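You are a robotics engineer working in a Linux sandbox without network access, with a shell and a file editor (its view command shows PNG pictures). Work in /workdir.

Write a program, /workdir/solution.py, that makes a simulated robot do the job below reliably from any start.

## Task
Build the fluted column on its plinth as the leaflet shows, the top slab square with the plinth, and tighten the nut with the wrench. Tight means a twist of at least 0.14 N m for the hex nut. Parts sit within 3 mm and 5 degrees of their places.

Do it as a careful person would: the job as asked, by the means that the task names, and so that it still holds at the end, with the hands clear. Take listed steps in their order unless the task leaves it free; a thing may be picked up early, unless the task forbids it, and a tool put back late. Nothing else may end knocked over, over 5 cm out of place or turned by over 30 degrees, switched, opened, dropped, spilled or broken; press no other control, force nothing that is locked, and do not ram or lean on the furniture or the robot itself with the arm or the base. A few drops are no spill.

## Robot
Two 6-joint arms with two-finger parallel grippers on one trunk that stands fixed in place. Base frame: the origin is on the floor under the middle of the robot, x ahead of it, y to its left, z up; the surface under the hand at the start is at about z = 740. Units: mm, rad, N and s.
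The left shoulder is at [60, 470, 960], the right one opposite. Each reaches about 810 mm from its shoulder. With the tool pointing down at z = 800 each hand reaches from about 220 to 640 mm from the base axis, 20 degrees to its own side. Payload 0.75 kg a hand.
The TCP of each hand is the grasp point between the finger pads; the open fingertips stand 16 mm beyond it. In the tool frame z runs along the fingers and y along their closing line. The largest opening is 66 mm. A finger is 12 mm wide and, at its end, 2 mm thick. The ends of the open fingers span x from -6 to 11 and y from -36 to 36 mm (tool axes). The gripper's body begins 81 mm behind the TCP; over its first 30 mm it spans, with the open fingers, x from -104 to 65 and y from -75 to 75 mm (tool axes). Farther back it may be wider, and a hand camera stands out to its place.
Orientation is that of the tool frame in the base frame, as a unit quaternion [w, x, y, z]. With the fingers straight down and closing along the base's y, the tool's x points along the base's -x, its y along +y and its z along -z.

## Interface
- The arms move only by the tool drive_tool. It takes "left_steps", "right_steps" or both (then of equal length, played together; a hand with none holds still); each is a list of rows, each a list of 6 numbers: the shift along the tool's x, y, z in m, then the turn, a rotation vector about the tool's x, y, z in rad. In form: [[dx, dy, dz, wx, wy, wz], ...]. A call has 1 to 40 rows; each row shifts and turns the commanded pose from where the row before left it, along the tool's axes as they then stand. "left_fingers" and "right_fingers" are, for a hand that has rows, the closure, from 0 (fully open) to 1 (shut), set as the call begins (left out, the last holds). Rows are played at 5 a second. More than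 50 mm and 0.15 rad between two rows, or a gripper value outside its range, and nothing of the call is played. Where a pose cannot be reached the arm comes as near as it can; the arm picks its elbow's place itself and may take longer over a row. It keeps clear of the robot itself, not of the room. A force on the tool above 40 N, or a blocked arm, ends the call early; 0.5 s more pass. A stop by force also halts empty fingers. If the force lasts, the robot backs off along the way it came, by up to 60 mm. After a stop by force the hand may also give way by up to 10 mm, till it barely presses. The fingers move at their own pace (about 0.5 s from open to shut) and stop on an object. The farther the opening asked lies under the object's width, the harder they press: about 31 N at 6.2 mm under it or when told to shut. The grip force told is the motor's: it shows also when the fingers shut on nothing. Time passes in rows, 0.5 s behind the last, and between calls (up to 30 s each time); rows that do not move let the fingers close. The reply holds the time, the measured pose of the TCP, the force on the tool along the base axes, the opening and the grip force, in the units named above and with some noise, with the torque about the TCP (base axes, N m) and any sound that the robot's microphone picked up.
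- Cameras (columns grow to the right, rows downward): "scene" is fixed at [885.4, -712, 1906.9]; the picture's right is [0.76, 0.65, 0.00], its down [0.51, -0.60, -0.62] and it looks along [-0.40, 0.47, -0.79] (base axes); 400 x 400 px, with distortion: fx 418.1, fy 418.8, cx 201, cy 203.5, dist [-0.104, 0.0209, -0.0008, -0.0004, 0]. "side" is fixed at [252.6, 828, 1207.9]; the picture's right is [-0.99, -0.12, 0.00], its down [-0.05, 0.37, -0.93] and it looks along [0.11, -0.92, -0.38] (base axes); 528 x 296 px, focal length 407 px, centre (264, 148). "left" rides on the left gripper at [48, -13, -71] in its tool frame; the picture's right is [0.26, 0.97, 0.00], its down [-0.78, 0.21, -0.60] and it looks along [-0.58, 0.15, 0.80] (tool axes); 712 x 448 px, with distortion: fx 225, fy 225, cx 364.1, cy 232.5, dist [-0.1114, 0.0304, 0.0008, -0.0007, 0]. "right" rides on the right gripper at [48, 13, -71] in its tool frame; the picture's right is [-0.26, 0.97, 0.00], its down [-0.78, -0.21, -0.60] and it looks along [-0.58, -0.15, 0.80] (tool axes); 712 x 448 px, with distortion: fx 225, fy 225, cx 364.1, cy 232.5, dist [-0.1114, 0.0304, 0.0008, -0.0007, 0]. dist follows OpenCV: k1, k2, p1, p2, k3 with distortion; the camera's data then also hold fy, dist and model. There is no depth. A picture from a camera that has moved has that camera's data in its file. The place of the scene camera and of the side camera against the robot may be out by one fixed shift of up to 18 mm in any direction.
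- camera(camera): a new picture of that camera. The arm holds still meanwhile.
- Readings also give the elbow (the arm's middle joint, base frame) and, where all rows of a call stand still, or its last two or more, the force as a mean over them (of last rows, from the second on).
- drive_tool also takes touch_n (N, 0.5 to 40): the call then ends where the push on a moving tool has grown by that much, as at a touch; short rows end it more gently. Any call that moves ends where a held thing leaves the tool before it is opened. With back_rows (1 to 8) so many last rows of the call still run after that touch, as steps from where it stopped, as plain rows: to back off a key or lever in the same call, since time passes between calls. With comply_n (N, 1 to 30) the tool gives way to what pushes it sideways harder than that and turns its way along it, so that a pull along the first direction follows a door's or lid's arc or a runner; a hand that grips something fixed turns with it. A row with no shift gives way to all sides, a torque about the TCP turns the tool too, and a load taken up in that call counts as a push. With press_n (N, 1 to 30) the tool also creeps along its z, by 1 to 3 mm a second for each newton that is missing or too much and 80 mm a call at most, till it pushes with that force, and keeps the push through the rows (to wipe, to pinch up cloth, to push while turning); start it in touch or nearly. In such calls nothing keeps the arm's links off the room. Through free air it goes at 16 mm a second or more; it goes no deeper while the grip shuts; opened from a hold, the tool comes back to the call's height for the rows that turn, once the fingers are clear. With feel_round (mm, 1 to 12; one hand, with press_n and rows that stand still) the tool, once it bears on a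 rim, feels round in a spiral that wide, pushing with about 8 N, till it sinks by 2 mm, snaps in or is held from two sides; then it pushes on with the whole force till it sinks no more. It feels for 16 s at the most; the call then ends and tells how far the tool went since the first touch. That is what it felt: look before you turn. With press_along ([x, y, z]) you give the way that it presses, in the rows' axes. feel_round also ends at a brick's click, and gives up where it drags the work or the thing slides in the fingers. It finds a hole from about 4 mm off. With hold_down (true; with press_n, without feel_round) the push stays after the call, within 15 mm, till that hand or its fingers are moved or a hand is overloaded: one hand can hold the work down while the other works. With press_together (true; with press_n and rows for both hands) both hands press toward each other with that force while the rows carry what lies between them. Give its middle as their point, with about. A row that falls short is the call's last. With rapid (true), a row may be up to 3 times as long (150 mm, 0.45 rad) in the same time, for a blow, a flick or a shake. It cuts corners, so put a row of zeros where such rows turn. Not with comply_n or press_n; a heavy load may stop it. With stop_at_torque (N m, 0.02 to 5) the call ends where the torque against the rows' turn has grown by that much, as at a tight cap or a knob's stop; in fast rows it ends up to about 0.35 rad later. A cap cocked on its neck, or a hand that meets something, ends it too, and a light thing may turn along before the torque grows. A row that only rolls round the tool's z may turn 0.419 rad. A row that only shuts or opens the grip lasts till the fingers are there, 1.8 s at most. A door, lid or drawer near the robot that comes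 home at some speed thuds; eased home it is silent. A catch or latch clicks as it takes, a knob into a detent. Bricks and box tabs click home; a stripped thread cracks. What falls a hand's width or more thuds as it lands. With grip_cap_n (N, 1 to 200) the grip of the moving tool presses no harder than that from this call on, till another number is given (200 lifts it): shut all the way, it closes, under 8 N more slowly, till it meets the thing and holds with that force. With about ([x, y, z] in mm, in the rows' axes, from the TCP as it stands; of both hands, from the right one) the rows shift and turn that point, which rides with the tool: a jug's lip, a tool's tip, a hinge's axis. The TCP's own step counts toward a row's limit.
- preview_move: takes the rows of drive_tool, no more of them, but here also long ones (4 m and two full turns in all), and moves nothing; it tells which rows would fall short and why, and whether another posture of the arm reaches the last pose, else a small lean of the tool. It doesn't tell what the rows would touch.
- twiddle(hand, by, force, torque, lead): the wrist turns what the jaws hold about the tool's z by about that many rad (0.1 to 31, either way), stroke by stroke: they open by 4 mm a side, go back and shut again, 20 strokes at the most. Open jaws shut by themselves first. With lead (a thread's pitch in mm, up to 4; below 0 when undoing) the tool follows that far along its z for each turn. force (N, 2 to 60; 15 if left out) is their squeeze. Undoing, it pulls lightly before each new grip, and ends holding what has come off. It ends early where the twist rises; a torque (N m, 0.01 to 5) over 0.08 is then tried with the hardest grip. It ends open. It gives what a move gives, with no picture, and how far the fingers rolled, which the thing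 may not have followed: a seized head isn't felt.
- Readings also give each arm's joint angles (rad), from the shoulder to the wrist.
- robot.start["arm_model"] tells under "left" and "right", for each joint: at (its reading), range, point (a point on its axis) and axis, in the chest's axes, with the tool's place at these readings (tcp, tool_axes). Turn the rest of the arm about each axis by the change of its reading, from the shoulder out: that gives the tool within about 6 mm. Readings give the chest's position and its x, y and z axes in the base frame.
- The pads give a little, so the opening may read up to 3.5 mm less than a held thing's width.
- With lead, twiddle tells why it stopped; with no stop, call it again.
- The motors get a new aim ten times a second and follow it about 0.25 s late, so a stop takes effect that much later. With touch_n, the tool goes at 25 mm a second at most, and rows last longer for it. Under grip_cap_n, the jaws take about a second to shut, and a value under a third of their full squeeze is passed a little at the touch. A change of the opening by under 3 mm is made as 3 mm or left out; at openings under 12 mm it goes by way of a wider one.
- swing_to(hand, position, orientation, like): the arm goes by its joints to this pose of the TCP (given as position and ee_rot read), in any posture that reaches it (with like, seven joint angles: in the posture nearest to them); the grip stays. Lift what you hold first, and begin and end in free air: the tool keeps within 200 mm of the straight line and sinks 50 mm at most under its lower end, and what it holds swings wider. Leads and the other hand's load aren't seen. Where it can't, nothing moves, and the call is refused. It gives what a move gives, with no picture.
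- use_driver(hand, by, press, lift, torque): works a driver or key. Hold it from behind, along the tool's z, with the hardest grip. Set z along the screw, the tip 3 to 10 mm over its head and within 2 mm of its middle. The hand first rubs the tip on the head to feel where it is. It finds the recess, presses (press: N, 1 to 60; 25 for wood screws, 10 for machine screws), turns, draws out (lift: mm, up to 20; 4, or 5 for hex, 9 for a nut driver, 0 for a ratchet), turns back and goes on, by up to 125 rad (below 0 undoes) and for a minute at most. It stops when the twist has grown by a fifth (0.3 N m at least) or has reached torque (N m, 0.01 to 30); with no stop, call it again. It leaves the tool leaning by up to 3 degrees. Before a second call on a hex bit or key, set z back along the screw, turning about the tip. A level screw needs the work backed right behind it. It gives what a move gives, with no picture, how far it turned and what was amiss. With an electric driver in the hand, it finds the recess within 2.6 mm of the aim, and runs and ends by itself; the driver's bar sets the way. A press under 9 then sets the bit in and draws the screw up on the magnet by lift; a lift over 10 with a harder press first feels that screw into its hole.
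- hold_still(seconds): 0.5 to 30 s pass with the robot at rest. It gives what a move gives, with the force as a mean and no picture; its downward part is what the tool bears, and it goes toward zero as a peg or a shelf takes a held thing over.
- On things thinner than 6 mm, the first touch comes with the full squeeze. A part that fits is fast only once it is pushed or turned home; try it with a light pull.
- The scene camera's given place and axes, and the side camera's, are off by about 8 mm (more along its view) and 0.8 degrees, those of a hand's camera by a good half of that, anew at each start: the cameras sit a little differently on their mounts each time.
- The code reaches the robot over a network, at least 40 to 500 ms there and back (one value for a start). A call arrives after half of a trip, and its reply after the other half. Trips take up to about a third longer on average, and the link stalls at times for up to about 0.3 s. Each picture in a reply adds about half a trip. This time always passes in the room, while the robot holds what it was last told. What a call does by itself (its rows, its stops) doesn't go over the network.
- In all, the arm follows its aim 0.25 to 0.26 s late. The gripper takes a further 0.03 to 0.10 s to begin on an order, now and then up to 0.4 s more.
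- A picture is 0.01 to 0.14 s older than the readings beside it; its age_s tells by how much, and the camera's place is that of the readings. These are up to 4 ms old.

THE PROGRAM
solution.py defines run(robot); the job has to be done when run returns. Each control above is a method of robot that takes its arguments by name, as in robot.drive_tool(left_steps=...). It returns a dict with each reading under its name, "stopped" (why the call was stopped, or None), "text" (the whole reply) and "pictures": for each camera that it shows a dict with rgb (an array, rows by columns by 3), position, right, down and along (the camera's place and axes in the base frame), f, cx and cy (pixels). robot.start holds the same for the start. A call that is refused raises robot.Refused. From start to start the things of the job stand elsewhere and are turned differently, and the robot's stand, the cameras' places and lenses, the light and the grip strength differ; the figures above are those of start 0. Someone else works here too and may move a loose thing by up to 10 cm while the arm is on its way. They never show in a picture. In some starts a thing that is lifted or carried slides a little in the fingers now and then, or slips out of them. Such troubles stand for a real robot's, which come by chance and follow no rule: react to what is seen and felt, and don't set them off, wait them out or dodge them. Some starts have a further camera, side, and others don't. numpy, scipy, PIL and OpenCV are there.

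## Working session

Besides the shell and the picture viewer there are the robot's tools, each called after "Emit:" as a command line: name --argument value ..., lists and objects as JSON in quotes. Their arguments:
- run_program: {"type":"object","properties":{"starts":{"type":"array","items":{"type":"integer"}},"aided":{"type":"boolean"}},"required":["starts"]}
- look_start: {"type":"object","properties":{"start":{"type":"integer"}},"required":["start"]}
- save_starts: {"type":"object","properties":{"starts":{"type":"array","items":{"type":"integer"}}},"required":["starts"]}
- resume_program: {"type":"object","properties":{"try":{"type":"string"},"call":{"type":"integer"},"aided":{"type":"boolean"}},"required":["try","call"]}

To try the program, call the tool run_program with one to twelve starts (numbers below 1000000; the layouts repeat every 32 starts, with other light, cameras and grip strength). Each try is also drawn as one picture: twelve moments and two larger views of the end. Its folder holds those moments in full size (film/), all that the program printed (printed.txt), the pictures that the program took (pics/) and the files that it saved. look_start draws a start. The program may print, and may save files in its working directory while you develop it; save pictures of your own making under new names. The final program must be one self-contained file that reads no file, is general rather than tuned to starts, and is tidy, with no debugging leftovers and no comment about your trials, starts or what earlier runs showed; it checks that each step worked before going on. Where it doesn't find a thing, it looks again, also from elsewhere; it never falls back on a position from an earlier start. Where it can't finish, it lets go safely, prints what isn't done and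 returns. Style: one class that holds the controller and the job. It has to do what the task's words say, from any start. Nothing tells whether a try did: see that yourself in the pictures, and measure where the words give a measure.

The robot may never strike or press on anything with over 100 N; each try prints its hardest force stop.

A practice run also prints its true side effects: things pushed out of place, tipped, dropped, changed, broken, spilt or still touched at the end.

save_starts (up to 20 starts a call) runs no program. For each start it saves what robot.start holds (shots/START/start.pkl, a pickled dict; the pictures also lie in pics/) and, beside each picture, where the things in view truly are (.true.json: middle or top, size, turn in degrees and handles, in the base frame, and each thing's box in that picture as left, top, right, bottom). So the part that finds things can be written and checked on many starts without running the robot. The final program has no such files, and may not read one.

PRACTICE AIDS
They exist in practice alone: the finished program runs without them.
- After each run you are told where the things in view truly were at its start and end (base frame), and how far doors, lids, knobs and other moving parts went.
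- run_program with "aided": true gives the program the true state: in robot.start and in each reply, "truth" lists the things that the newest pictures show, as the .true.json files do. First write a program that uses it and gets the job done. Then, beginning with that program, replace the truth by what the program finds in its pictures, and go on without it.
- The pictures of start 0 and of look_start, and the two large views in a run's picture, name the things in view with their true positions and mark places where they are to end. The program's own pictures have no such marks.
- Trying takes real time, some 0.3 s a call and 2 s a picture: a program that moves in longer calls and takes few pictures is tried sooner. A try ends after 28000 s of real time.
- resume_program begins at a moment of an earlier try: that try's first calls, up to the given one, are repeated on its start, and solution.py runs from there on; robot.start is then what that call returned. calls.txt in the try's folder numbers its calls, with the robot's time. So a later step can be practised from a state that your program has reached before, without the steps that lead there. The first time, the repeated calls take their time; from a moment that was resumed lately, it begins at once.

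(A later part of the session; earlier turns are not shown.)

```bash
cd /workdir && cat src/80_run.py src/55_stock.py src/30_parts.py
```

```text
    def return_spanner(self):
        carry = self.bring(self.loose(SPANNER)[0], [([shift(z=LIFT) @ self.spanner_home] * 2 + [self.spanner_home], 0)])
        self.lower(carry.hand, self.spanner_home)

    # ------------------------------------------------------------ the job as a whole

    def spanner_is_home(self):
        if self.spanner_home is None:
            return True
        return any(part.in_hand is None and np.less(gap(part.pose, self.spanner_home), (25, 0.2)).all() for part in self.loose(SPANNER))

    def steps_left(self):
        """What is still to do, in the leaflet's order: in words, the kind of thing that it takes, and how."""
        methods = {BASE_RING.name: self.fit_base_ring, STAVE.name: self.fit_stave, STRAP.name: self.fit_strap, NUT.name: self.start_nut}
        steps = [(f"fit the {kind.name}", kind, methods.get(kind.name, functools.partial(self.fit_top_ring, kind)))
                 for kind in LEAFLET_ORDER[1:] for count in range(self.missing(kind) + len(self.loose(kind)))]
        steps += [("run the nut down", NUT, self.run_nut_down)] * (not self.snug)
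        steps += [("tighten the nut", SPANNER, self.tighten)] * (not self.tight)
        return steps + [("put the spanner back", SPANNER, self.return_spanner)] * (not self.spanner_is_home())

    def free_hand(self, hand):
        """After a step went wrong: backs the hand out, sets down what it still holds, and parks it."""
        load = self.held[hand]
        if load:
            self.reply = self.robot.hold_still(seconds=1.0)
            if self.width(hand) < 4:
                load.pose, load.in_hand, self.held[hand] = self.tool(hand) @ load.in_hand, None, None
                self.parts.remove(load)
                self.lost.append(load)
        elif self.width(hand) >= 4 and self.reply[hand + "_finger_force"] > 2:
            self.fingers(hand, self.width(hand) + 12, rest=3, grip_cap_n=200)
        with suppress(Trouble):
            self.withdraw(hand)
        if self.held[hand]:
            with suppress(Trouble):
                self.unload(hand)
        self.park(hand)
        if self.held[hand]:
            raise Trouble(f"the {load.kind.name} could not be set down")
        self.fingers(hand, OPEN, grip_cap_n=200)

    def free_hands(self):
        for hand in sorted(SIDE, key=lambda hand: self.tool(hand)[2, 3]):
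            self.free_hand(hand)

    def advance(self):
        """Does the next step, looking over the table first if anything is in doubt."""
        if not self.calibrated:
            self.take_stock(self.calibrate())
        elif self.in_doubt:
            self.free_hands()
            self.take_stock(self.tour(scatter=1.0))
        self.in_doubt, before = False, self.steps_left()
        if not before:
            return
        words, kind, step = before[0]
        if not self.loose(kind) and step != self.run_nut_down:
            raise Trouble(f"no {kind.name} is to be seen")
        step()
        if [words for words, _, _ in self.steps_left()] == [words for words, _, _ in before]:
            self.setbacks += 1
            print(f"Could not {words} this time.")
        else:
            self.setbacks = 0

    def build(self):
        for attempt in range(MOST_STEPS):
            if not (self.steps_left() or self.in_doubt) or self.setbacks > MOST_SETBACKS:
                break
            try:
                self.advance()
            except Trouble as trouble:
                self.setbacks, self.in_doubt = self.setbacks + 1, True
                print(f"Looking again, because {trouble}.")
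        for attempt in range(3):
            with suppress(Trouble):
                self.free_hands()
                break
        left = dict.fromkeys(words for words, _, _ in self.steps_left())
        print("Not done: " + ", ".join(left) + "." if left else "The column is built and its nut is tight.")


def run(robot):
    ColumnBuilder(robot).build()

    # ------------------------------------------------------------ taking stock

    def floors(self, kind, pose):
        """The heights of the table and of whatever lies under a thing at this pose."""
        points = apply(pose, kind.balls[:, :3])
        tops = [self.table]
        for thing in self.standing([part for part in self.parts if part.kind is kind])[2:]:
            if is_level(thing.pose) and distance_to(thing, at_height(points[:, :2], thing.pose[2, 3])).min() < 0:
                tops.append(thing.pose[2, 3] + np.abs(thing.pose[2, :3]) @ thing.half)
        return np.unique(np.round(tops, 1))

    def credit(self, kind, fit):
        """A fit's score, less something for how deep the thing would lie in the table or in other things."""
        solids = self.standing([part for part in self.parts if part.kind is kind])
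        return fit.score + 0.04 * min(clearances(apply(fit.pose, kind.mesh.points), 0.0, solids, 0).min() + 1.5, 0)

    def fit_resting(self, kind, starts, views, blockers, tilt=0.0):
        """The best fit from these poses: lying level on something if the pictures allow it, else as they have it."""
        mesh, tilt, credit = kind.mesh, max(tilt, min(8 / kind.mesh.radius, 0.3)), functools.partial(self.credit, kind)
        rough = max((fit_on_level(mesh, pose, views, 4, 4, tilt, 0.35, (8, 5, 3), blockers, 7.0) for pose in starts), key=credit)
        free = fit_on_level(mesh, rough.pose, views, 2, 3, tilt, 0.2, (3, 2), blockers)
        poses = sorted((levelled(mesh, free.pose, floor) for floor in self.floors(kind, free.pose)),
                       key=lambda pose: gap(pose, free.pose)[0])
        flat = max((fit_on_level(mesh, pose, views, 2, 0.8, 0.0005, 0.2, (3, 2), blockers)
                    for pose in poses if gap(pose, free.pose)[0] < gap(poses[0], free.pose)[0] + 5), key=credit)
        best = flat if credit(flat) > credit(free) - 0.03 else free
        best.score = credit(best)
        return best

    def find_fixed(self, kind, known):
        """The thing of this kind that stands on the table; None if there is none."""
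        fits = []
        for pose in self.survey.shapes(kind, self.table, 2, known):
            views = nearest_views(self.survey.views, apply(pose, kind.mesh.middle), 12)
            fits += [fit_on_level(kind.mesh, twin, views, 6, 3 if kind is PLINTH else 1, 0.0005, 0.1, (10, 6, 3, 2), spacing=6.0)
                     for twin in twins(kind, pose)]
        best = max(fits, key=lambda fit: fit.score, default=None)
        self.note(kind, fits)
        return Part(kind, best.pose) if best and best.score > SEEN else None

    def find_workplace(self):
        """Finds the plinth, and the leaflet, rack and tool board that the arms have to keep clear of."""
        fixtures = [Part(LEAFLET, pose) for pose in self.survey.shapes(LEAFLET, self.table, 1, least=0.6)]
        plinth = self.find_fixed(PLINTH, fixtures)
        if not plinth:
            raise Trouble("the plinth is not to be seen")
        plinth.pose = plinth.fitted = min(alike(PLINTH, plinth.pose), key=lambda pose: abs(heading(pose)))
        self.table = plinth.pose[2, 3]
        for kind in RACK, BOARD:
            fixtures += filter(None, [self.find_fixed(kind, fixtures + [plinth])])
        self.plinth, self.parts, self.fixtures = plinth, [plinth], fixtures

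    def missing(self, kind):
        return (8 if kind is STAVE else 1) - sum(part.kind is kind for part in self.parts)

    def find_loose(self, hints):
        """Adds the missing things that the pictures bear out best, from these hints: a kind and poses to start from."""
        fits = []
        for kind, starts in hints:
            views = nearest_views(self.survey.views, apply(starts[0], kind.mesh.middle), 9)
            whole = self.fit_resting(kind, starts, views, [])
            tried = [self.fit_resting(kind, [pose], views, self.blockers()) for pose in twins(kind, whole.pose)]
            fit = max(tried, key=lambda fit: fit.score)
            fit.likeness = self.survey.likeness(kind, fit.pose, views)
            fit.score *= min(1.5 * fit.count / (whole.count + 1), 2.5 * fit.likeness, 1)
            fits.append((kind, fit))
            self.note(kind, tried)
        for kind, fit in sorted(fits, key=lambda pair: -pair[1].score):
            taken = clearances(apply(fit.pose, kind.balls[:, :3]), 0.0, self.standing()[2:], 1) < -2.5
            if self.missing(kind) and fit.score > SEEN and taken.mean() < 0.25:
                self.parts.append(Part(kind, fit.pose))

    def note(self, *a):
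        pass

    def find_parts(self, last_seen=()):
        """Searches the table for whatever is missing, at one height after another, and where such things last were."""
        leaflet = [thing for thing in self.fixtures if thing.kind is LEAFLET]
        upright = [(part.kind, [part.pose]) for part in last_seen if part.kind is STAVE and part.pose[2, 2] > 0.7]
        if self.missing(STAVE):
            self.find_loose(upright + [(STAVE, [pose @ rot_z(yaw) for yaw in deg([0, 45, 90, 135])])
                                       for pose in self.survey.posts(self.table, leaflet + self.parts)])
        for kinds, levels in SEARCH:
            for level in levels:
                hints = [(part.kind, [part.pose]) for part in last_seen if part.kind in kinds and level == levels[0]]
                for kind in filter(self.missing, kinds):
                    wooden = self.fixtures + [part for part in self.parts if LOOKS[part.kind.name][0] is WOOD]
                    known = wooden if LOOKS[kind.name][0] is WOOD and not level else leaflet
                    hints += [(kind, propped(kind, pose)) for pose in self.survey.shapes(kind, self.table + level, 3 + self.missing(kind), known)]
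                self.find_loose([hint for hint in hints if self.missing(hint[0])])

    def still_there(self, part):
        """Whether the pictures leave it likely that a fitted part is in its place."""
        mesh = part.kind.mesh
        views = nearest_views(self.survey.views, apply(part.pose, mesh.middle), 9)
        fit = fit_on_level(mesh, part.pose, views, 1.5, 2.0, 0.01, 0.3 if part.kind is NUT else 0.02, (4, 2), self.blockers([part]))
        fit.likeness = self.survey.likeness(part.kind, fit.pose, views)
        self.note(part.kind, [fit])
        return fit.count < 60 or (fit.score > 0.27 and fit.likeness > 0.12)

    def take_stock(self, views):
        """Finds anew where everything is, from pictures of the whole table."""
        self.survey, last_seen = Survey(views), self.loose() + self.lost
        if self.plinth:
            column = self.column()
            fit = fit_on_level(joined([(part.kind.mesh, part.pose) for part in column], self.plinth.pose), self.plinth.pose,
                               nearest_views(views, self.plinth.pose[:3, 3], 12), 1.5, 0.2, 0.0005, 0.02, (6, 3, 2), spacing=6.0)
            if fit.score < 0.25:
                raise Trouble("the plinth is not to be seen")
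            change = fit.pose @ inv(self.plinth.pose)
            for part in column:
                part.pose, part.fitted = change @ part.pose, change @ part.fitted
            topmost = max((part.kind for part in column), key=LEAFLET_ORDER.index)
            gone = [part for part in column[1:] if part.kind is topmost and not self.still_there(part)]
            self.parts, last_seen = [part for part in column if part not in gone], last_seen + gone
        else:
            self.find_workplace()
        self.find_parts(last_seen)
        self.lost = [part for part in last_seen if self.missing(part.kind)]
        self.snug &= any(part.kind is NUT for part in self.column())
        self.survey.forget_pictures()

    def inspect_nut(self, nut):
        """Finds from close by how the nut lies, which the pictures from above are too coarse for."""
        views = self.look_round(apply(nut.pose, NUT.mesh.middle), 90, 3, (40, 70))
        leans = [rot_z(way) @ rot_y(deg(tilt)) @ rot_z(deg(yaw)) @ shift(*-NUT.mesh.middle)
                 for tilt, count in ((0, 1), (30, 6), (55, 10), (85, 12))
                 for way in np.arange(count) * 2 * np.pi / count for yaw in (0, 30)]
        for attempt in range(2):
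            middle = shift(*apply(nut.pose, NUT.mesh.middle))
            fit = self.fit_resting(NUT, [middle @ lean for lean in leans], views, self.blockers([nut]))
            nut.pose = fit.pose
        if fit.score < SEEN:
            raise Trouble("the nut is not where it was expected")
        if nut.pose[2, 2] < 0:
            nut.pose = nut.pose @ shift(*2 * NUT.mesh.middle) @ rot_x(np.pi)
        return fit


# ---------------------------------------------------------------- the parts

@functools.lru_cache(maxsize=None)
def hand_mesh(width):
    return make_mesh(*[loft(finger_sections(width, side)) for side in (-1, 1)], block(-24, 24, -75, 75, -110, -75),
                     block(-35, 35, -35, 35, -220, -110))


def placed(part, pose):
    return apply(pose, part[0]), part[1]


def bulge(reach, radius):
    return [(reach - radius * (1 - np.cos(a)), radius * (1 + np.sin(a))) for a in np.linspace(-np.pi / 2, np.pi / 2, 9)]


STAVE_LENGTH, COLLAR, STAVE_HALF = 162.0, 125.3, 6.3
SHAFT_OUTLINE = np.array([(0, 11.4), (0, -11.4), (9.7, -15.6), (11.3, -10.6), (12.3, -5.3), (12.6, 0), (12.3, 5.3),
                          (11.3, 10.6), (9.7, 15.6)]) - [STAVE_HALF, 0]
TENON_OUTLINE = np.array([(0, 11.4), (0, -11.4), (7, -14.4), (8.45, -9.8), (9.35, -4.9), (9.65, 0), (9.35, 4.9),
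                          (8.45, 9.8), (7, 14.4)]) - [STAVE_HALF, 0]
PLINTH_TOP, STEP_TOP, BOSS_TOP, ROD_TOP, SLOT_RADIUS = 24.0, 28.0, 47.0, 210.0, 35.3
TENON_TOP, COLLAR_TOP = STEP_TOP + STAVE_LENGTH, STEP_TOP + COLLAR
NUT_HEIGHT, NUT_HALF, PITCH, HEAD_HEIGHT = 6.5, 6.5, 1.25, 5.8
HANDLE = rot_z(deg(166.2)) @ shift(y=2.9)
ROUND = 16
BOARD_TOP, RAIL_TOP, PEG_TOP, RAILS, PEG = 5.0, 17.0, 18.5, (-20, 60), shift(25, -75)


def spanner_mesh():
    """The origin is where the nut sits in the open jaw, whose mouth faces along x."""
    outer = [(8.8, 7.5), (7.2, 10.5), (2.9, 13.1), (-3.3, 13.9), (-9.5, 12.2), (-15, 5.8), (-16.5, -3), (-12.5, -10.8),
             (-6.3, -14.8), (0.4, -14.7), (5.8, -11.9), (9.4, -7.6)]
    inner = [(9, 6.6), (6, 6.6), (2, 6.6), (-2, 6.6), (-4.8, 6.6), (-7.9, 2.8), (-7.9, -2.8), (-5.2, -6.6), (-3, -6.6),
             (1, -6.6), (6, -6.6), (9.4, -6.6)]
    head = loft([[(*i, 0), (*i, HEAD_HEIGHT), (*o, HEAD_HEIGHT), (*o, 0)] for i, o in zip(inner, outer)])
    handle = loft([[(x, -w, 2.2), (x, w, 2.2), (x, w, 4.6), (x, -w, 4.6)] for x, w in ((15, 9), (33, 6.9), (142, 5.6))])
    eye = turned([(6.7, 1), (10.2, 1), (10.2, 7.4), (6.7, 7.4)], count=20)
    return make_mesh(head, placed(handle, HANDLE), placed(eye, HANDLE @ shift(151.8)))


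def plinth_mesh():
    corner = 1 / np.cos(np.pi / 8)
    boss = turned([(28.4 * corner, STEP_TOP), (28.4 * corner, 42), (26.2 * corner, BOSS_TOP - 0.3)], False, 8, np.pi / 8)
    rod = turned([(3.7, BOSS_TOP), (3.7, 192.9), (4, 193), (4, ROD_TOP - 1), (3, ROD_TOP)], False, 16)
    strips = [placed(block(60.5, 74.7, -52, 52, 1, 15.2), rot_z(k * np.pi / 2)) for k in range(4)]
    return make_mesh(block(-60.2, 60.2, -60.2, 60.2, 1, PLINTH_TOP), turned([(41.2, PLINTH_TOP), (41.2, STEP_TOP)], False),
                     boss, rod, *strips)


def grasps(point, closing, width, steepest, cost=0.0, beyond=0.0, lowest=None, on=shift()):
    """Holds with the fingertips at this point, the tool leaning about the closing line.

    Their lower corner goes no deeper than the level lowest, which is the point's unless given.  All is in the axes of on."""
    holds = []
    for lean, flip in itertools.product(deg(np.arange(-steepest, steepest + 1, 10)), (-1, 1)):
        steep, rise = min(abs(lean), 1.4), max(TIP_HALF * abs(np.sin(lean)) - (0 if lowest is None else point[2] - lowest), 0)
        tip = frame(point, -UP, np.multiply(closing, flip)) @ shift(z=-rise) @ rot_y(lean) @ shift(z=beyond * abs(np.sin(lean)))
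        holds.append(Record(tool=on @ tip @ shift(*-TIP), width=width, lean=lean, cost=cost + 0.6 * steep ** 2 + 0.8 * np.clip(lean - 0.3, 0, 1.1)))
    return holds


def ring_kind(name, mesh, inner, outer, height, level, lowest, rounding=None, turns=ROUND):
    rim = circle((inner + outer) / 2, 20)
    balls = np.c_[at_height(rim, height / 2), np.full(20, np.hypot(outer - inner, height) / 2)]
    body = solid(shift(z=height / 2), (outer, outer, height / 2), outer if rounding is None else rounding, outer - inner)
    return Record(name=name, mesh=mesh, solids=[body], balls=balls, height=height, turns=turns, inner=inner, outer=outer,
                  grasps=grasps(((inner + outer) / 2, 0, level), (1, 0, 0), outer - inner, 50, lowest=lowest))


def stave_grasps():
    """By the tenon's faces; by its edges, also askew; and by the shaft's edges from the front or the back."""
    holds = grasps((-1.5, 0, 152), (1, 0, 0), 9.6, 70) + grasps((0.7, 0, 152), (0, 1, 0), 28.8, 130, cost=1.5, beyond=3.5)
    for skew in deg([-20, 20]):
        askew = grasps((0, 0, 0), (0, 1, 0), 27.0, 80, cost=4.0, beyond=8.0, on=shift(0.7, 0, 152) @ rot_z(skew))
        holds += [hold for hold in askew if abs(hold.lean) > 0.8]
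    for (face, depth), (along, cost) in itertools.product(((-1, 4.0), (1, 5.4)), ((81, 2.0), (22, 3.5))):
        holds += grasps((0, 0, -depth), (0, 1, 0), 31.2, 40, cost, on=shift(z=along) @ rot_y(-face * np.pi / 2))
    return holds


# turns: in how many ways a part can lie turned about its z and look the same.
BASE_RING = ring_kind("base ring", make_mesh(turned([(42.3, 0), *bulge(57.8, 7.7), (49.2, 15.5), (49.2, 19.6), (42.3, 19.6)])),
                      42.3, 57.8, 20.0, 4.0, 2.0)
NECK_RING = ring_kind("neck ring", make_mesh(turned([(39.4, 0), *bulge(49.4, 4.7), (39.4, 9.4)])), 39.4, 49.4, 10.0, 2.5, 1.8)
FLARED_RING = ring_kind("flared ring", make_mesh(turned([(39.3, 0), (45.5, 0), (55, 13.5), (55, 15.8), (39.3, 15.8)])),
                        39.3, 55.0, 16.0, 9.0, 7.0)
SLAB = ring_kind("top slab", make_mesh(pierced(circle(57.2 * np.sqrt(2), 4, -np.pi / 4), 39.3, 14, 12)),
                 39.3, 57.2, 14.0, 6.0, 5.0, rounding=0.0, turns=4)
SLAB.balls = np.vstack([SLAB.balls, np.c_[circle(66, 4, np.pi / 4), [7] * 4, [16] * 4]])
SLAB_TOP = COLLAR_TOP + NECK_RING.height + FLARED_RING.height + SLAB.height
STAVE = Record(
    name="stave", height=STAVE_LENGTH, turns=1,
    mesh=make_mesh(loft([at_height(SHAFT_OUTLINE, 0), at_height(SHAFT_OUTLINE, COLLAR),
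                         at_height(TENON_OUTLINE, COLLAR + 0.2), at_height(TENON_OUTLINE, STAVE_LENGTH)])),
    solids=[solid(shift(z=COLLAR / 2), (STAVE_HALF, 14.8, COLLAR / 2), 3), solid(shift(-1.5, 0, 143.6), (4.8, 12.8, 18.4), 1)],
    balls=np.array([(0, y, z, 9) for y in (-7, 7) for z in np.linspace(8, 154, 8)], float),
    grasps=stave_grasps())
STRAP_TOP = SLAB_TOP + 5
STRAP = Record(
    name="strap", height=5.0, turns=2, mesh=make_mesh(pierced([(52, -14), (52, 14), (-52, 14), (-52, -14)], 4.3, 4.8, 4)),
    solids=[solid(shift(z=2.5), (52, 14, 2.5))],
    balls=np.array([(x, y, 2.5, 7.5) for x in np.linspace(-45, 45, 6) for y in (-7, 7)]),
    grasps=[hold for x in (0, -14, 14) for hold in grasps((x, 0, 0.6), (0, 1, 0), 28.0, 50, abs(x) / 7)],
    tugs=[hold for x in (-47, -36, 36, 47) for hold in grasps((x, 0, 0.6), (0, 1, 0), 28.0, 50)]
    + [hold for x in (-28, 0, 28) for skew in deg([-40, 40]) for hold in grasps((0, 0, 0.6), (0, 1, 0), 48.0, 50, 3, on=shift(x) @ rot_z(skew))])
NUT = Record(
    name="nut", height=NUT_HEIGHT, turns=6, solids=[solid(shift(z=3.2), (7, 7, 3.2), 7)], balls=np.array([(0, 0, 3.2, 7.0)]),
    mesh=make_mesh(pierced(circle(NUT_HALF / np.cos(np.pi / 6), 6, -np.pi / 6), 4, NUT_HEIGHT - 0.2, 4)),
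    grasps=grasps((0, 0, 1.0), (1, 0, 0), 2 * NUT_HALF, 50),
    tugs=[hold for x in (0, 2.5) for hold in grasps((x, 0, 2.0), (0, 1, 0), 15.0, 80, x, lowest=0)])
SPANNER = Record(
    name="spanner", height=HEAD_HEIGHT, turns=1, mesh=spanner_mesh(),
    solids=[solid(shift(-3.5, 0, 3), (13.5, 14.5, 3), 13), solid(HANDLE @ shift(88, 0, 3.5), (74, 7, 3))],
    balls=np.c_[apply(HANDLE, [(x, 0, 3.5) for x in np.linspace(0, 152, 9)]), [15, 10, 8, 8, 8, 8, 8, 8, 11]],
    grasps=[hold for x, cost in ((75, 0), (95, 0.7)) for hold in grasps(apply(HANDLE, (x, 0, 0.3)), HANDLE[:3, 1], 12.5, 50, cost)])
PLINTH = Record(
    name="plinth", turns=4, height=PLINTH_TOP, mesh=plinth_mesh(),
    solids=[solid(shift(z=7.5), (75, 52, 7.5)), solid(shift(z=7.5), (52, 75, 7.5)), solid(shift(z=12), (60, 60, PLINTH_TOP - 12)),
            solid(shift(z=BOSS_TOP / 2), (27.8, 27.8, BOSS_TOP / 2), 22), solid(shift(z=ROD_TOP / 2), (4, 4, ROD_TOP / 2), 4)])
BOARD = Record(
    name="tool board", turns=1, height=BOARD_TOP,
    mesh=make_mesh(block(-45, 45, -100, 100, 1, BOARD_TOP), *[block(-42.5, 42.5, y - 5, y + 5, BOARD_TOP, RAIL_TOP) for y in RAILS],
                   placed(turned([(4.7, BOARD_TOP), (4.7, PEG_TOP), (2.2, PEG_TOP), (2.2, 23)], False, 12), PEG)),
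    solids=[solid(shift(), (45, 100, BOARD_TOP)), solid(PEG, (4.7, 4.7, PEG_TOP), 4.7), solid(PEG, (2.2, 2.2, 23), 2.2),
            *[solid(shift(y=y), (42.5, 5, RAIL_TOP)) for y in RAILS]])
RACK = Record(name="rack", turns=2, height=30.0, mesh=make_mesh(block(-125, 125, -60, 60, 1, 30)), solids=[solid(shift(), (126, 61, 30))])
LEAFLET = Record(
    name="leaflet", turns=2, height=0.0,
    mesh=make_mesh(loft([at_height([(-x, -210), (x, -210), (x, 210), (-x, 210)], z) for x, z in ((96, 1), (1, 265))])),
    solids=[solid(shift(), (100 - 24 * k, 214, 70 + 66 * k)) for k in range(4)])
SHAFT, CAPITAL = solid(shift(z=TENON_TOP / 2), (43, 43, TENON_TOP / 2), 43), solid(shift(z=SLAB_TOP - 12), (58, 58, 18))
LEAFLET_ORDER = [PLINTH, BASE_RING, STAVE, NECK_RING, FLARED_RING, SLAB, STRAP, NUT]
TABLE_TOP, ROBOT_STAND = solid(shift(450, 0, -50), (900, 1100, 50)), solid(shift(-50, 0, 801), (228, 620, 31))
UNSEEN = Record(solids=[solid(shift(450, 0, 850), (900, 1100, 110)), solid(shift(800, 0, 850), (230, 1100, 165))])
```

```bash
cd /workdir && cat src/50_ctrl.py
```

```text
# ---------------------------------------------------------------- the controller and the job

class Trouble(Exception):
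    """A step that did not work out."""


class Part:
    """A thing of the job: where it is, or how it sits in a hand; fitted is its place in the column, once it is there."""

    def __init__(self, kind, pose):
        self.kind, self.pose, self.in_hand, self.fitted = kind, pose, None, None


STILL, ROW_UNITS = [0.0] * 6, np.array([1000, 1000, 1000, 1, 1, 1])
LIFT, TAKE_PLAY, PUT_PLAY = 25.0, 6.5, 2.5
SEEN = 0.35
MOST_STEPS, MOST_SETBACKS = 45, 6
SPOTS = np.array([(x, y) for x in range(230, 760, 45) for y in range(-600, 601, 45)], float)
AWKWARD, LIGHT_GRIP, NUT_CLEAR = 6.0, 5.0, 28.0
ROLL_STIFFNESS, ROLL_FRICTION = 10.4, 0.03
# The twist aimed at, and the least turn from finger-tight after which it is believed.
TIGHT, TIGHT_TURN = 0.21, deg(68)
# Tightening drags the top of the column round a little, so slab and strap are laid this far ahead.
DRAG = deg(2.0)
SMALLEST_STEP = deg([0.10, 0.06, 0.14, 0.3, 0.25, 0.3])
MOST_LAG = deg([0.3, 0.7, 0.7, 0.6, 0.6, 0.6])
LANDING_SPREAD = deg([0.06, 0.04, 0.08, 0.18, 0.15, 0.15])
# Poses of the left hand, mirrored for the right: x, y, z, the way it leans, how far, and its roll (degrees).
PARK = (300, 400, 1100, -15, 15, 0)
SURVEY = [(260, 570, 1050, -75, 35, 75), (460, 520, 1110, 120, 0, 135), (370, 440, 1070, 90, 15, -180),
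          (520, 80, 1080, -90, 50, 0), (260, 160, 1080, -15, 55, 180), (250, 70, 1060, -15, 5, 15),
          (620, 220, 1070, -45, 30, 180), (580, 480, 1080, -60, 30, -135), (550, 480, 1080, -75, 65, 180),
          (390, 350, 1110, -30, 40, 180)]


def posture(hand, x, y, z, way, lean, roll):
    s = SIDE[hand]
    return inverse(hand, shift(x, y * s, z) @ rot_z(deg(way) * s) @ rot_y(-deg(lean)) @ rot_z(deg(roll) * s) @ DOWN)


def alike(kind, pose):
    return [pose @ rot_z(2 * np.pi * k / kind.turns) for k in range(kind.turns)]


def twins(kind, pose):
    """The poses that look much like this one from above."""
    middle = shift(*kind.mesh.middle)
    flips = [np.eye(4)] + [rot_z(np.pi)] * (kind.turns == 1)
    if kind is STAVE and abs(pose[2, 2]) < 0.7:
        flips += [rot_x(np.pi), rot_y(np.pi)]
    return [pose @ middle @ flip @ inv(middle) for flip in flips]


def propped(kind, pose):
    """The twins of a level pose; for a stave also poses with one end up, in which its outline may lie elsewhere along it."""
    poses = twins(kind, pose)
    if kind is STAVE:
        poses += [twin @ shift(z=along) @ rot_y(0.18 * np.sign(-twin[2, 0])) for twin in poses for along in (-30, 0, 30)]
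    return poses


def rows_along(start, poses):
    """Rows through these poses, and where they end.  The robot reads four decimals, so each row mends the last."""
    rows = []
    for T in poses:
        rows.append(np.round(pose_twist(inv(start) @ T) / ROW_UNITS, 4).tolist())
        start = start @ twist_pose(rows[-1] * ROW_UNITS)
    return rows, start


class ColumnBuilder:
    """Moves the two arms, looks through their cameras and builds the column."""

    def __init__(self, robot):
        self.robot = robot
        self.reply = robot.start
        self.rng = np.random.default_rng(0)
        self.errors = {hand: np.zeros(len(ERROR_PRIOR)) for hand in SIDE}
        STAND.update(NOMINAL)
        self.command = {hand: self.read_joints(hand) for hand in SIDE}
        self.aim = {hand: forward(hand, self.command[hand]) for hand in SIDE}
        self.adrift = {hand: True for hand in SIDE}
        self.lag = {hand: np.zeros((2, 6)) for hand in SIDE}
        self.rising = {hand: np.zeros(6, bool) for hand in SIDE}
        self.held = {hand: None for hand in SIDE}
        self.trail = {hand: [] for hand in SIDE}
        self.setbacks, self.calibrated, self.in_doubt = 0, False, True
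        self.parts, self.lost, self.fixtures, self.table = [], [], [Part(UNSEEN, np.eye(4))], TABLE
        self.survey = self.plinth = self.spanner_home = None
        self.local = np.eye(4)
        self.snug, self.turned, self.tight = False, 0.0, False

    # ------------------------------------------------------------ readings

    def read_joints(self, hand):
        """The motors' angles, from the joint readings and the finer reading of the tool's pose."""
        q = np.delete(np.array(self.reply[hand + "_joint angles"], float), 2)
        w, x, y, z = self.reply[hand + "_ee_rot"]
        T = forward(hand, q, NOMINAL[hand])
        miss = np.r_[self.reply[hand + "_position"] - T[:3, 3],
                     (Rotation.from_quat([x, y, z, w]) * Rotation.from_matrix(T[:3, :3].T)).as_rotvec()]
        weight = np.array([10, 10, 10, 1500, 1500, 1500.0])
        J = jacobian(hand, q) * weight[:, None]
        return q + np.linalg.solve(J.T @ J + 1200.0 ** 2 * np.eye(6), J.T @ (miss * weight))

    def joints(self, hand):
        return self.read_joints(hand) + self.errors[hand][:6]

    def tool(self, hand):
        return forward(hand, self.joints(hand))

    def width(self, hand):
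        return float(self.reply[hand + "_width"])

    # ------------------------------------------------------------ motion

    def rest_error(self, hand, q, rising):
        """Where a joint comes to rest against its command, after rising or falling to q."""
        forearm = np.sin(q[1] + q[2])
        lever = 0.42 * np.sin(q[1] + 0.196) + 0.3 * forearm
        down = deg([0.12, 4.83 * lever - 0.13, 0.86 * forearm, 0.27, 0.26, 0.14]) + self.lag[hand][0]
        up = deg([-0.2, 1.37 * lever - 0.48, 0.48 * forearm - 0.44, -0.21, -0.16, -0.22]) + self.lag[hand][1]
        return np.where(rising, up, down)

    def play(self, hand, commands, rest=0, **options):
        """Plays commanded joint angles, in shorter rows where they lie far apart, then so many rows of rest."""
        poses = []
        for last, q in zip([self.command[hand], *commands], commands):
            length, angle = gap(forward(hand, last), forward(hand, q))
            count = int(max(length / 46, angle / 0.14, np.abs(q - last).max() / 0.3)) + 1
            poses += [forward(hand, step) for step in np.linspace(last, q, count + 1)[1:]]
        rows, self.aim[hand] = rows_along(self.aim[hand], poses)
        rows += [STILL] * rest
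        for first in range(0, len(rows), 40):
            try:
                self.reply = self.robot.drive_tool(**{hand + "_steps": rows[first:first + 40]}, **options)
                hitch = self.reply["stopped"] or next((key for key in self.reply if "out of reach" in key), None)
            except self.robot.Refused as refusal:
                hitch = str(refusal)
            if hitch:
                self.command[hand], self.adrift[hand] = self.read_joints(hand), True
                raise Trouble(f"the {hand} arm was stopped: {hitch}")
        if len(commands):
            self.command[hand] = commands[-1]

    def commands_for(self, hand, path):
        """Commands under which the joints, with their friction, pass through these true angles."""
        commands, last, command = [], self.joints(hand), self.command[hand]
        rising, moved = self.rising[hand].copy(), np.zeros(6, bool)
        for q in path:
            going = np.abs(q - last) > np.where(moved & (rising == (q > last)), 1e-9, SMALLEST_STEP / 2)
            rising, moved, last = np.where(going, q > last, rising), moved | going, np.where(going, q, last)
            command = np.where(going, q - self.errors[hand][:6] - self.rest_error(hand, q, rising), command)
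            commands.append(np.clip(command, JOINT_LOW + 0.01, JOINT_HIGH - 0.01))
        return commands, rising, moved

    def track(self, hand, path, rest=0, learn=True, **options):
        """Moves through true joint angles, one a row, and learns how far the joints lag."""
        if self.adrift[hand]:
            self.anchor(hand)
        commands, rising, moved = self.commands_for(hand, path)
        self.rising[hand] = rising
        self.play(hand, commands, rest, **options)
        if learn:
            miss = np.clip(self.joints(hand) - path[-1], -deg(0.8), deg(0.8))
            self.lag[hand][rising.astype(int), np.arange(6)] += 0.35 * miss * moved
            self.lag[hand] = np.clip(self.lag[hand], -MOST_LAG, MOST_LAG)

    def timed(self, hand, waypoints, room):
        """Joint angles a row apart along the waypoints: slow at each corner and where room is scarce."""
        path = []
        for a, b in zip(waypoints, waypoints[1:]):
            shares = np.linspace(0, 1, int(np.abs(b - a) @ JOINT_LEVERS / 8) + 3)
            Q = a + (b - a) * shares[:, None]
            points = body_points(hand, Q, room.balls)[0]
            stride = np.linalg.norm(np.diff(points, axis=0), axis=2).max(1)
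            along = np.cumsum(stride) - stride / 2
            R = batch_frames(hand, Q)[2]
            angle = np.linalg.norm(np.diff(R, axis=0), axis=(1, 2)) / np.sqrt(2)
            speed = np.minimum(np.clip(room.clearance(Q)[1:] * 1.1, 12, 44), 5 + 3.2 * np.sqrt(np.minimum(along, stride.sum() - along)))
            clock = np.r_[0, np.cumsum(np.maximum(stride / speed, angle / 0.13) + 1e-6)]
            path += [a + (b - a) * share for share in np.interp(np.linspace(0, clock[-1], int(clock[-1]) + 2)[1:], clock, shares)]
        return path

    def standing(self, without=(), sunk=0.0):
        """The solids of everything that stands or lies about, the table and its fixtures sunk by so much."""
        return (moved([TABLE_TOP], shift(z=self.table - sunk)) + [ROBOT_STAND]
                + [s for part in self.fixtures for s in moved(part.kind.solids, shift(z=-sunk) @ part.pose)]
                + [s for part in self.resting(without) for s in moved(part.kind.solids, part.pose)])

    def resting(self, without=()):
        return [part for part in self.parts if part not in without and part.in_hand is None]

    def room(self, hand):
        other, balls = OTHER[hand], hand_balls(hand, self.width(hand))
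        solids = self.standing() + arm_solids(other, self.joints(other), self.width(other))
        load, other_load = self.held[hand], self.held[other]
        if load:
            balls = np.vstack([balls, np.c_[apply(load.in_hand, load.kind.balls[:, :3]), load.kind.balls[:, 3]]])
        if other_load:
            solids += moved(other_load.kind.solids, self.tool(other) @ other_load.in_hand)
        return Room(hand, balls, solids)

    def allowed(self, hand, path):
        """Whether the robot itself would follow these true joint angles."""
        picks = path[::-(-len(path) // 38)] + path[-1:]
        rows = rows_along(self.aim[hand], [forward(hand, q) for q in self.commands_for(hand, picks)[0]])[0]
        return "every row is in reach" in self.robot.preview_move(**{hand + "_steps": rows})

    def travel(self, hand, goal, rest=2):
        """Goes to these true joint angles by a way that is clear of everything known."""
        if np.isnan(goal).any():
            raise Trouble(f"the {hand} arm cannot reach that far")
        for margin in 28, 36, 18, 10:
            if self.adrift[hand]:
                self.anchor(hand)
            room = self.room(hand)
            waypoints = room.path(self.joints(hand), goal, self.rng, margin)
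            path = self.timed(hand, waypoints, room) if waypoints else None
            if path and self.allowed(hand, path):
                self.trail[hand] = []
                return self.track(hand, path, rest)
        raise Trouble(f"the {hand} arm found no way")

    def park(self, hand):
        if np.abs(self.joints(hand) - posture(hand, *PARK)).max() > 0.1:
            self.travel(hand, posture(hand, *PARK), rest=0)

    def slide(self, hand, *poses, speed=8.0, rest=0, **options):
        """Moves the tool straight from pose to pose, speed mm a row, and notes the way back."""
        way = [self.tool(hand)]
        self.trail[hand] = self.trail[hand] + way + list(poses[:-1])
        for T in poses:
            length, angle = gap(way[-1], T)
            count = int(max(length / speed, angle / (0.012 * speed))) + 1
            shares = np.linspace(0, 1, count + 1)[1:]
            if count > 2:
                shares = np.r_[shares[:-1], 1 - 0.35 / count, 1]
            way += [between(way[-1], T, share) for share in shares]
        path = inverse(hand, np.array(way))
        if np.isnan(path).any() or np.abs(np.diff(path, axis=0)).max() > 1.5:
            raise Trouble(f"the {hand} arm cannot reach that far")
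        self.track(hand, list(path[1:]), rest, **options)

    def withdraw(self, hand, *poses, speed=7.0, rest=0):
        """Leaves a narrow place through these poses, or else by the way that the tool came."""
        way_out = list(poses) or self.trail[hand][::-1]
        try:
            if way_out:
                self.slide(hand, *way_out, speed=speed, rest=rest)
        finally:
            self.trail[hand] = way_out[-1:]
        self.trail[hand] = []

    def swivel(self, hand, axis, tool, start, stop, sink=0.0, step=deg(6.5), rest=1, **options):
        """Turns the tool, given in the axes of a pose, about that pose's z from one angle to another."""
        count = int(abs(stop - start) / step) + 1
        shares = np.r_[np.linspace(0, 1, count + 1)[1:-1], 1 - 0.35 / count, 1]
        path = inverse(hand, np.array([axis @ shift(z=-sink * s) @ rot_z(start + (stop - start) * s) @ tool for s in shares]))
        if np.isnan(path).any():
            raise Trouble(f"the {hand} arm cannot turn that far")
        self.track(hand, list(path), rest, learn=False, **options)

    def settle(self, hand, T, focus, allowed, tries=10, learn=True):
        """Nudges single joints until a frame on the tool is where tool pose T has it; returns what is still amiss.

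        allowed: how far (mm, degrees) it may be off along and about its own axes."""
        weight = 1 / np.r_[allowed[:3], deg(allowed[3:])]
        for attempt in range(tries + 1):
            q = self.joints(hand)
            now = forward(hand, q) @ focus
            miss = pose_twist(inv(now) @ T @ focus)
            if np.linalg.norm(miss * weight) < 1.3 + 0.09 * attempt or attempt == tries:
                return miss
            J = jacobian(hand, q)
            J[:3] += np.cross(J[3:].T, now[:3, 3] - forward(hand, q)[:3, 3]).T
            J, miss = np.vstack([now[:3, :3].T @ J[:3], now[:3, :3].T @ J[3:]]) * weight[:, None], miss * weight
            choices = []
            for chosen in map(np.array, itertools.product([False, True], repeat=6)):
                if chosen.any():
                    part = J[:, chosen]
                    step = np.zeros(6)
                    step[chosen] = np.linalg.solve(part.T @ part + 1000 * np.eye(chosen.sum()), part.T @ miss)
                    step = np.where(chosen, np.sign(step) * np.maximum(np.abs(step), SMALLEST_STEP), 0)
                    choices.append((((miss - J @ step) ** 2).sum() + ((J * LANDING_SPREAD * chosen) ** 2).sum(), step))
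            self.track(hand, [q + min(choices, key=lambda choice: choice[0])[1]], 1, learn)

    def fingers(self, hand, width, rest=1, **options):
        """Opens or shuts the fingers to this width; 0 grips."""
        self.play(hand, [], rest, **{hand + "_fingers": float(np.clip(1 - width / OPEN, 0, 1))}, **options)

    def anchor(self, hand):
        """Swings to where the arm already is, which makes its command known exactly."""
        q = self.read_joints(hand)
        q = q - self.rest_error(hand, q, self.rising[hand]) / 2 - self.rest_error(hand, q, ~self.rising[hand]) / 2
        T = forward(hand, q, NOMINAL[hand])
        x, y, z, w = Rotation.from_matrix(T[:3, :3]).as_quat()
        try:
            self.reply = self.robot.swing_to(hand=hand, position=T[:3, 3].tolist(), orientation=[w, x, y, z],
                                             like=np.insert(q, 2, 0.0).tolist())
        except self.robot.Refused:
            q = self.read_joints(hand)
        self.command[hand], self.aim[hand], self.adrift[hand] = q, forward(hand, q), False

    # ------------------------------------------------------------ looking

    def picture(self, hand):
        shot = self.robot.camera(camera=hand)["pictures"][hand]
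        return View(hand, shot, {h: self.read_joints(h) for h in SIDE}, {h: self.width(h) for h in SIDE}, self.errors)

    def tour(self, scatter=0.0):
        """Pictures of the whole table from above, by each hand in turn; with scatter, from places a little off the usual ones."""
        views = []
        for hand in SIDE:
            self.park(OTHER[hand])
            for stop in SURVEY:
                q = posture(hand, *stop + scatter * self.rng.uniform(-1, 1, 6) * [30, 30, 10, 12, 5, 12])
                with suppress(Trouble):
                    self.travel(hand, q if ease(q) > 0 else posture(hand, *stop))
                    views.append(self.picture(hand))
            self.park(hand)
        return views

    def calibrate(self):
        """Lifts the hands, tours the table and works out from the pictures where the arms and cameras truly are."""
        for hand in SIDE:
            q, rise = self.joints(hand), np.clip(1090 - self.tool(hand)[2, 3], 10, 150) / 520
            self.track(hand, list(np.linspace(q, q + np.array([0, -1.4, 0.9, 0, 0.2, 0]) * rise, 8)[1:]), learn=False)
        views = self.tour(scatter=min(self.setbacks, 1))
        errors, agreeing = calibrate_arms(views)
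        if agreeing < 300:
            raise Trouble("the pictures do not tell how the arms stand")
        self.errors, self.calibrated = errors, True
        for hand in SIDE:
            STAND[hand], self.adrift[hand] = NOMINAL[hand] @ twist_pose(errors[hand][12:]), True
        for view in views:
            view.adopt(self.errors)
        return views

    def vantage(self, hand, point, distance, elevation=(20, 60), way=None, keep_off=(), unlike=()):
        """Joint angles from which this hand's camera sees the point well; None if there are none.

        way: the favoured direction from the point to the camera; unlike: eyes whose directions add little."""
        count, s = 1500, SIDE[hand]
        axes = turns(2, self.rng.uniform(0, 2 * np.pi, count)) @ turns(1, deg(90 + self.rng.uniform(*elevation, count)))
        sight = axes[:, :, 2]
        eyes = point - sight * distance * self.rng.uniform(0.9, 1.6, (count, 1))
        poses = np.tile(np.eye(4), (count, 1, 1))
        poses[:, :3, :3] = (axes @ turns(2, self.rng.uniform(-np.pi, np.pi, count)) @ turns(1, deg(17.0) * np.ones(count))
                            @ turns(0, self.rng.uniform(-0.3, 0.3, count) + 0.08 * s))
        poses[:, :3, 3] = eyes - poses[:, :3, :3] @ MOUNT[hand][:3, 3]
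        Q = inverse(hand, poses)
        spare = ease(Q)
        cost = (np.where(spare > 0.08, 0.1 / (np.abs(spare) + 0.01), np.inf) + 1.5 * np.linalg.norm(eyes - point, axis=1) / distance
                + np.nan_to_num(np.abs(Q - self.joints(hand))) @ JOINT_LEVERS / 1500)
        if way is not None:
            cost += 1.5 * (sight @ unit(way))
        for eye in unlike:
            cost += 3 * np.maximum(sight @ unit(point - eye), 0) ** 4
        best = np.argsort(cost)[:250]
        best = best[np.isfinite(cost[best])]
        if not len(best):
            return None
        room = self.room(hand)
        room.solids += list(keep_off)
        lines = point - sight[best, None] * np.linspace(24, distance * 0.8, 16)[:, None]
        cost = (cost[best] + np.where(room.clearance(Q[best], 31) > 30, 0, np.inf)
                + 3 * (clearances(lines, 0.0, room.solids, 5).min(1) < 3))
        return Q[best[cost.argmin()]] if np.isfinite(cost.min()) else None

    def look_at(self, hand, point, distance, **wishes):
        """Takes this hand to a vantage and a picture from there; None if it finds none."""
        for attempt in range(3):
            q = self.vantage(hand, np.array(point, float), distance * 1.25 ** attempt, **wishes)
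            if q is not None:
                with suppress(Trouble):
                    self.travel(hand, q)
                    return self.picture(hand)
        return None

    def look_round(self, point, distance, count, elevation):
        """So many pictures of a point from different sides, by the nearer hand as far as it can take them."""
        views = []
        for hand in sorted(SIDE, key=lambda hand: np.linalg.norm(SHOULDER[hand] - point)):
            for attempt in range(count - len(views)):
                self.park(OTHER[hand])
                views += filter(None, [self.look_at(hand, point, distance, elevation=elevation, unlike=[view.eye for view in views])])
        return views

    def blockers(self, without=()):
        return [(part.kind.mesh, part.pose) for part in self.resting(without) + self.fixtures if part.kind is not UNSEEN]
```

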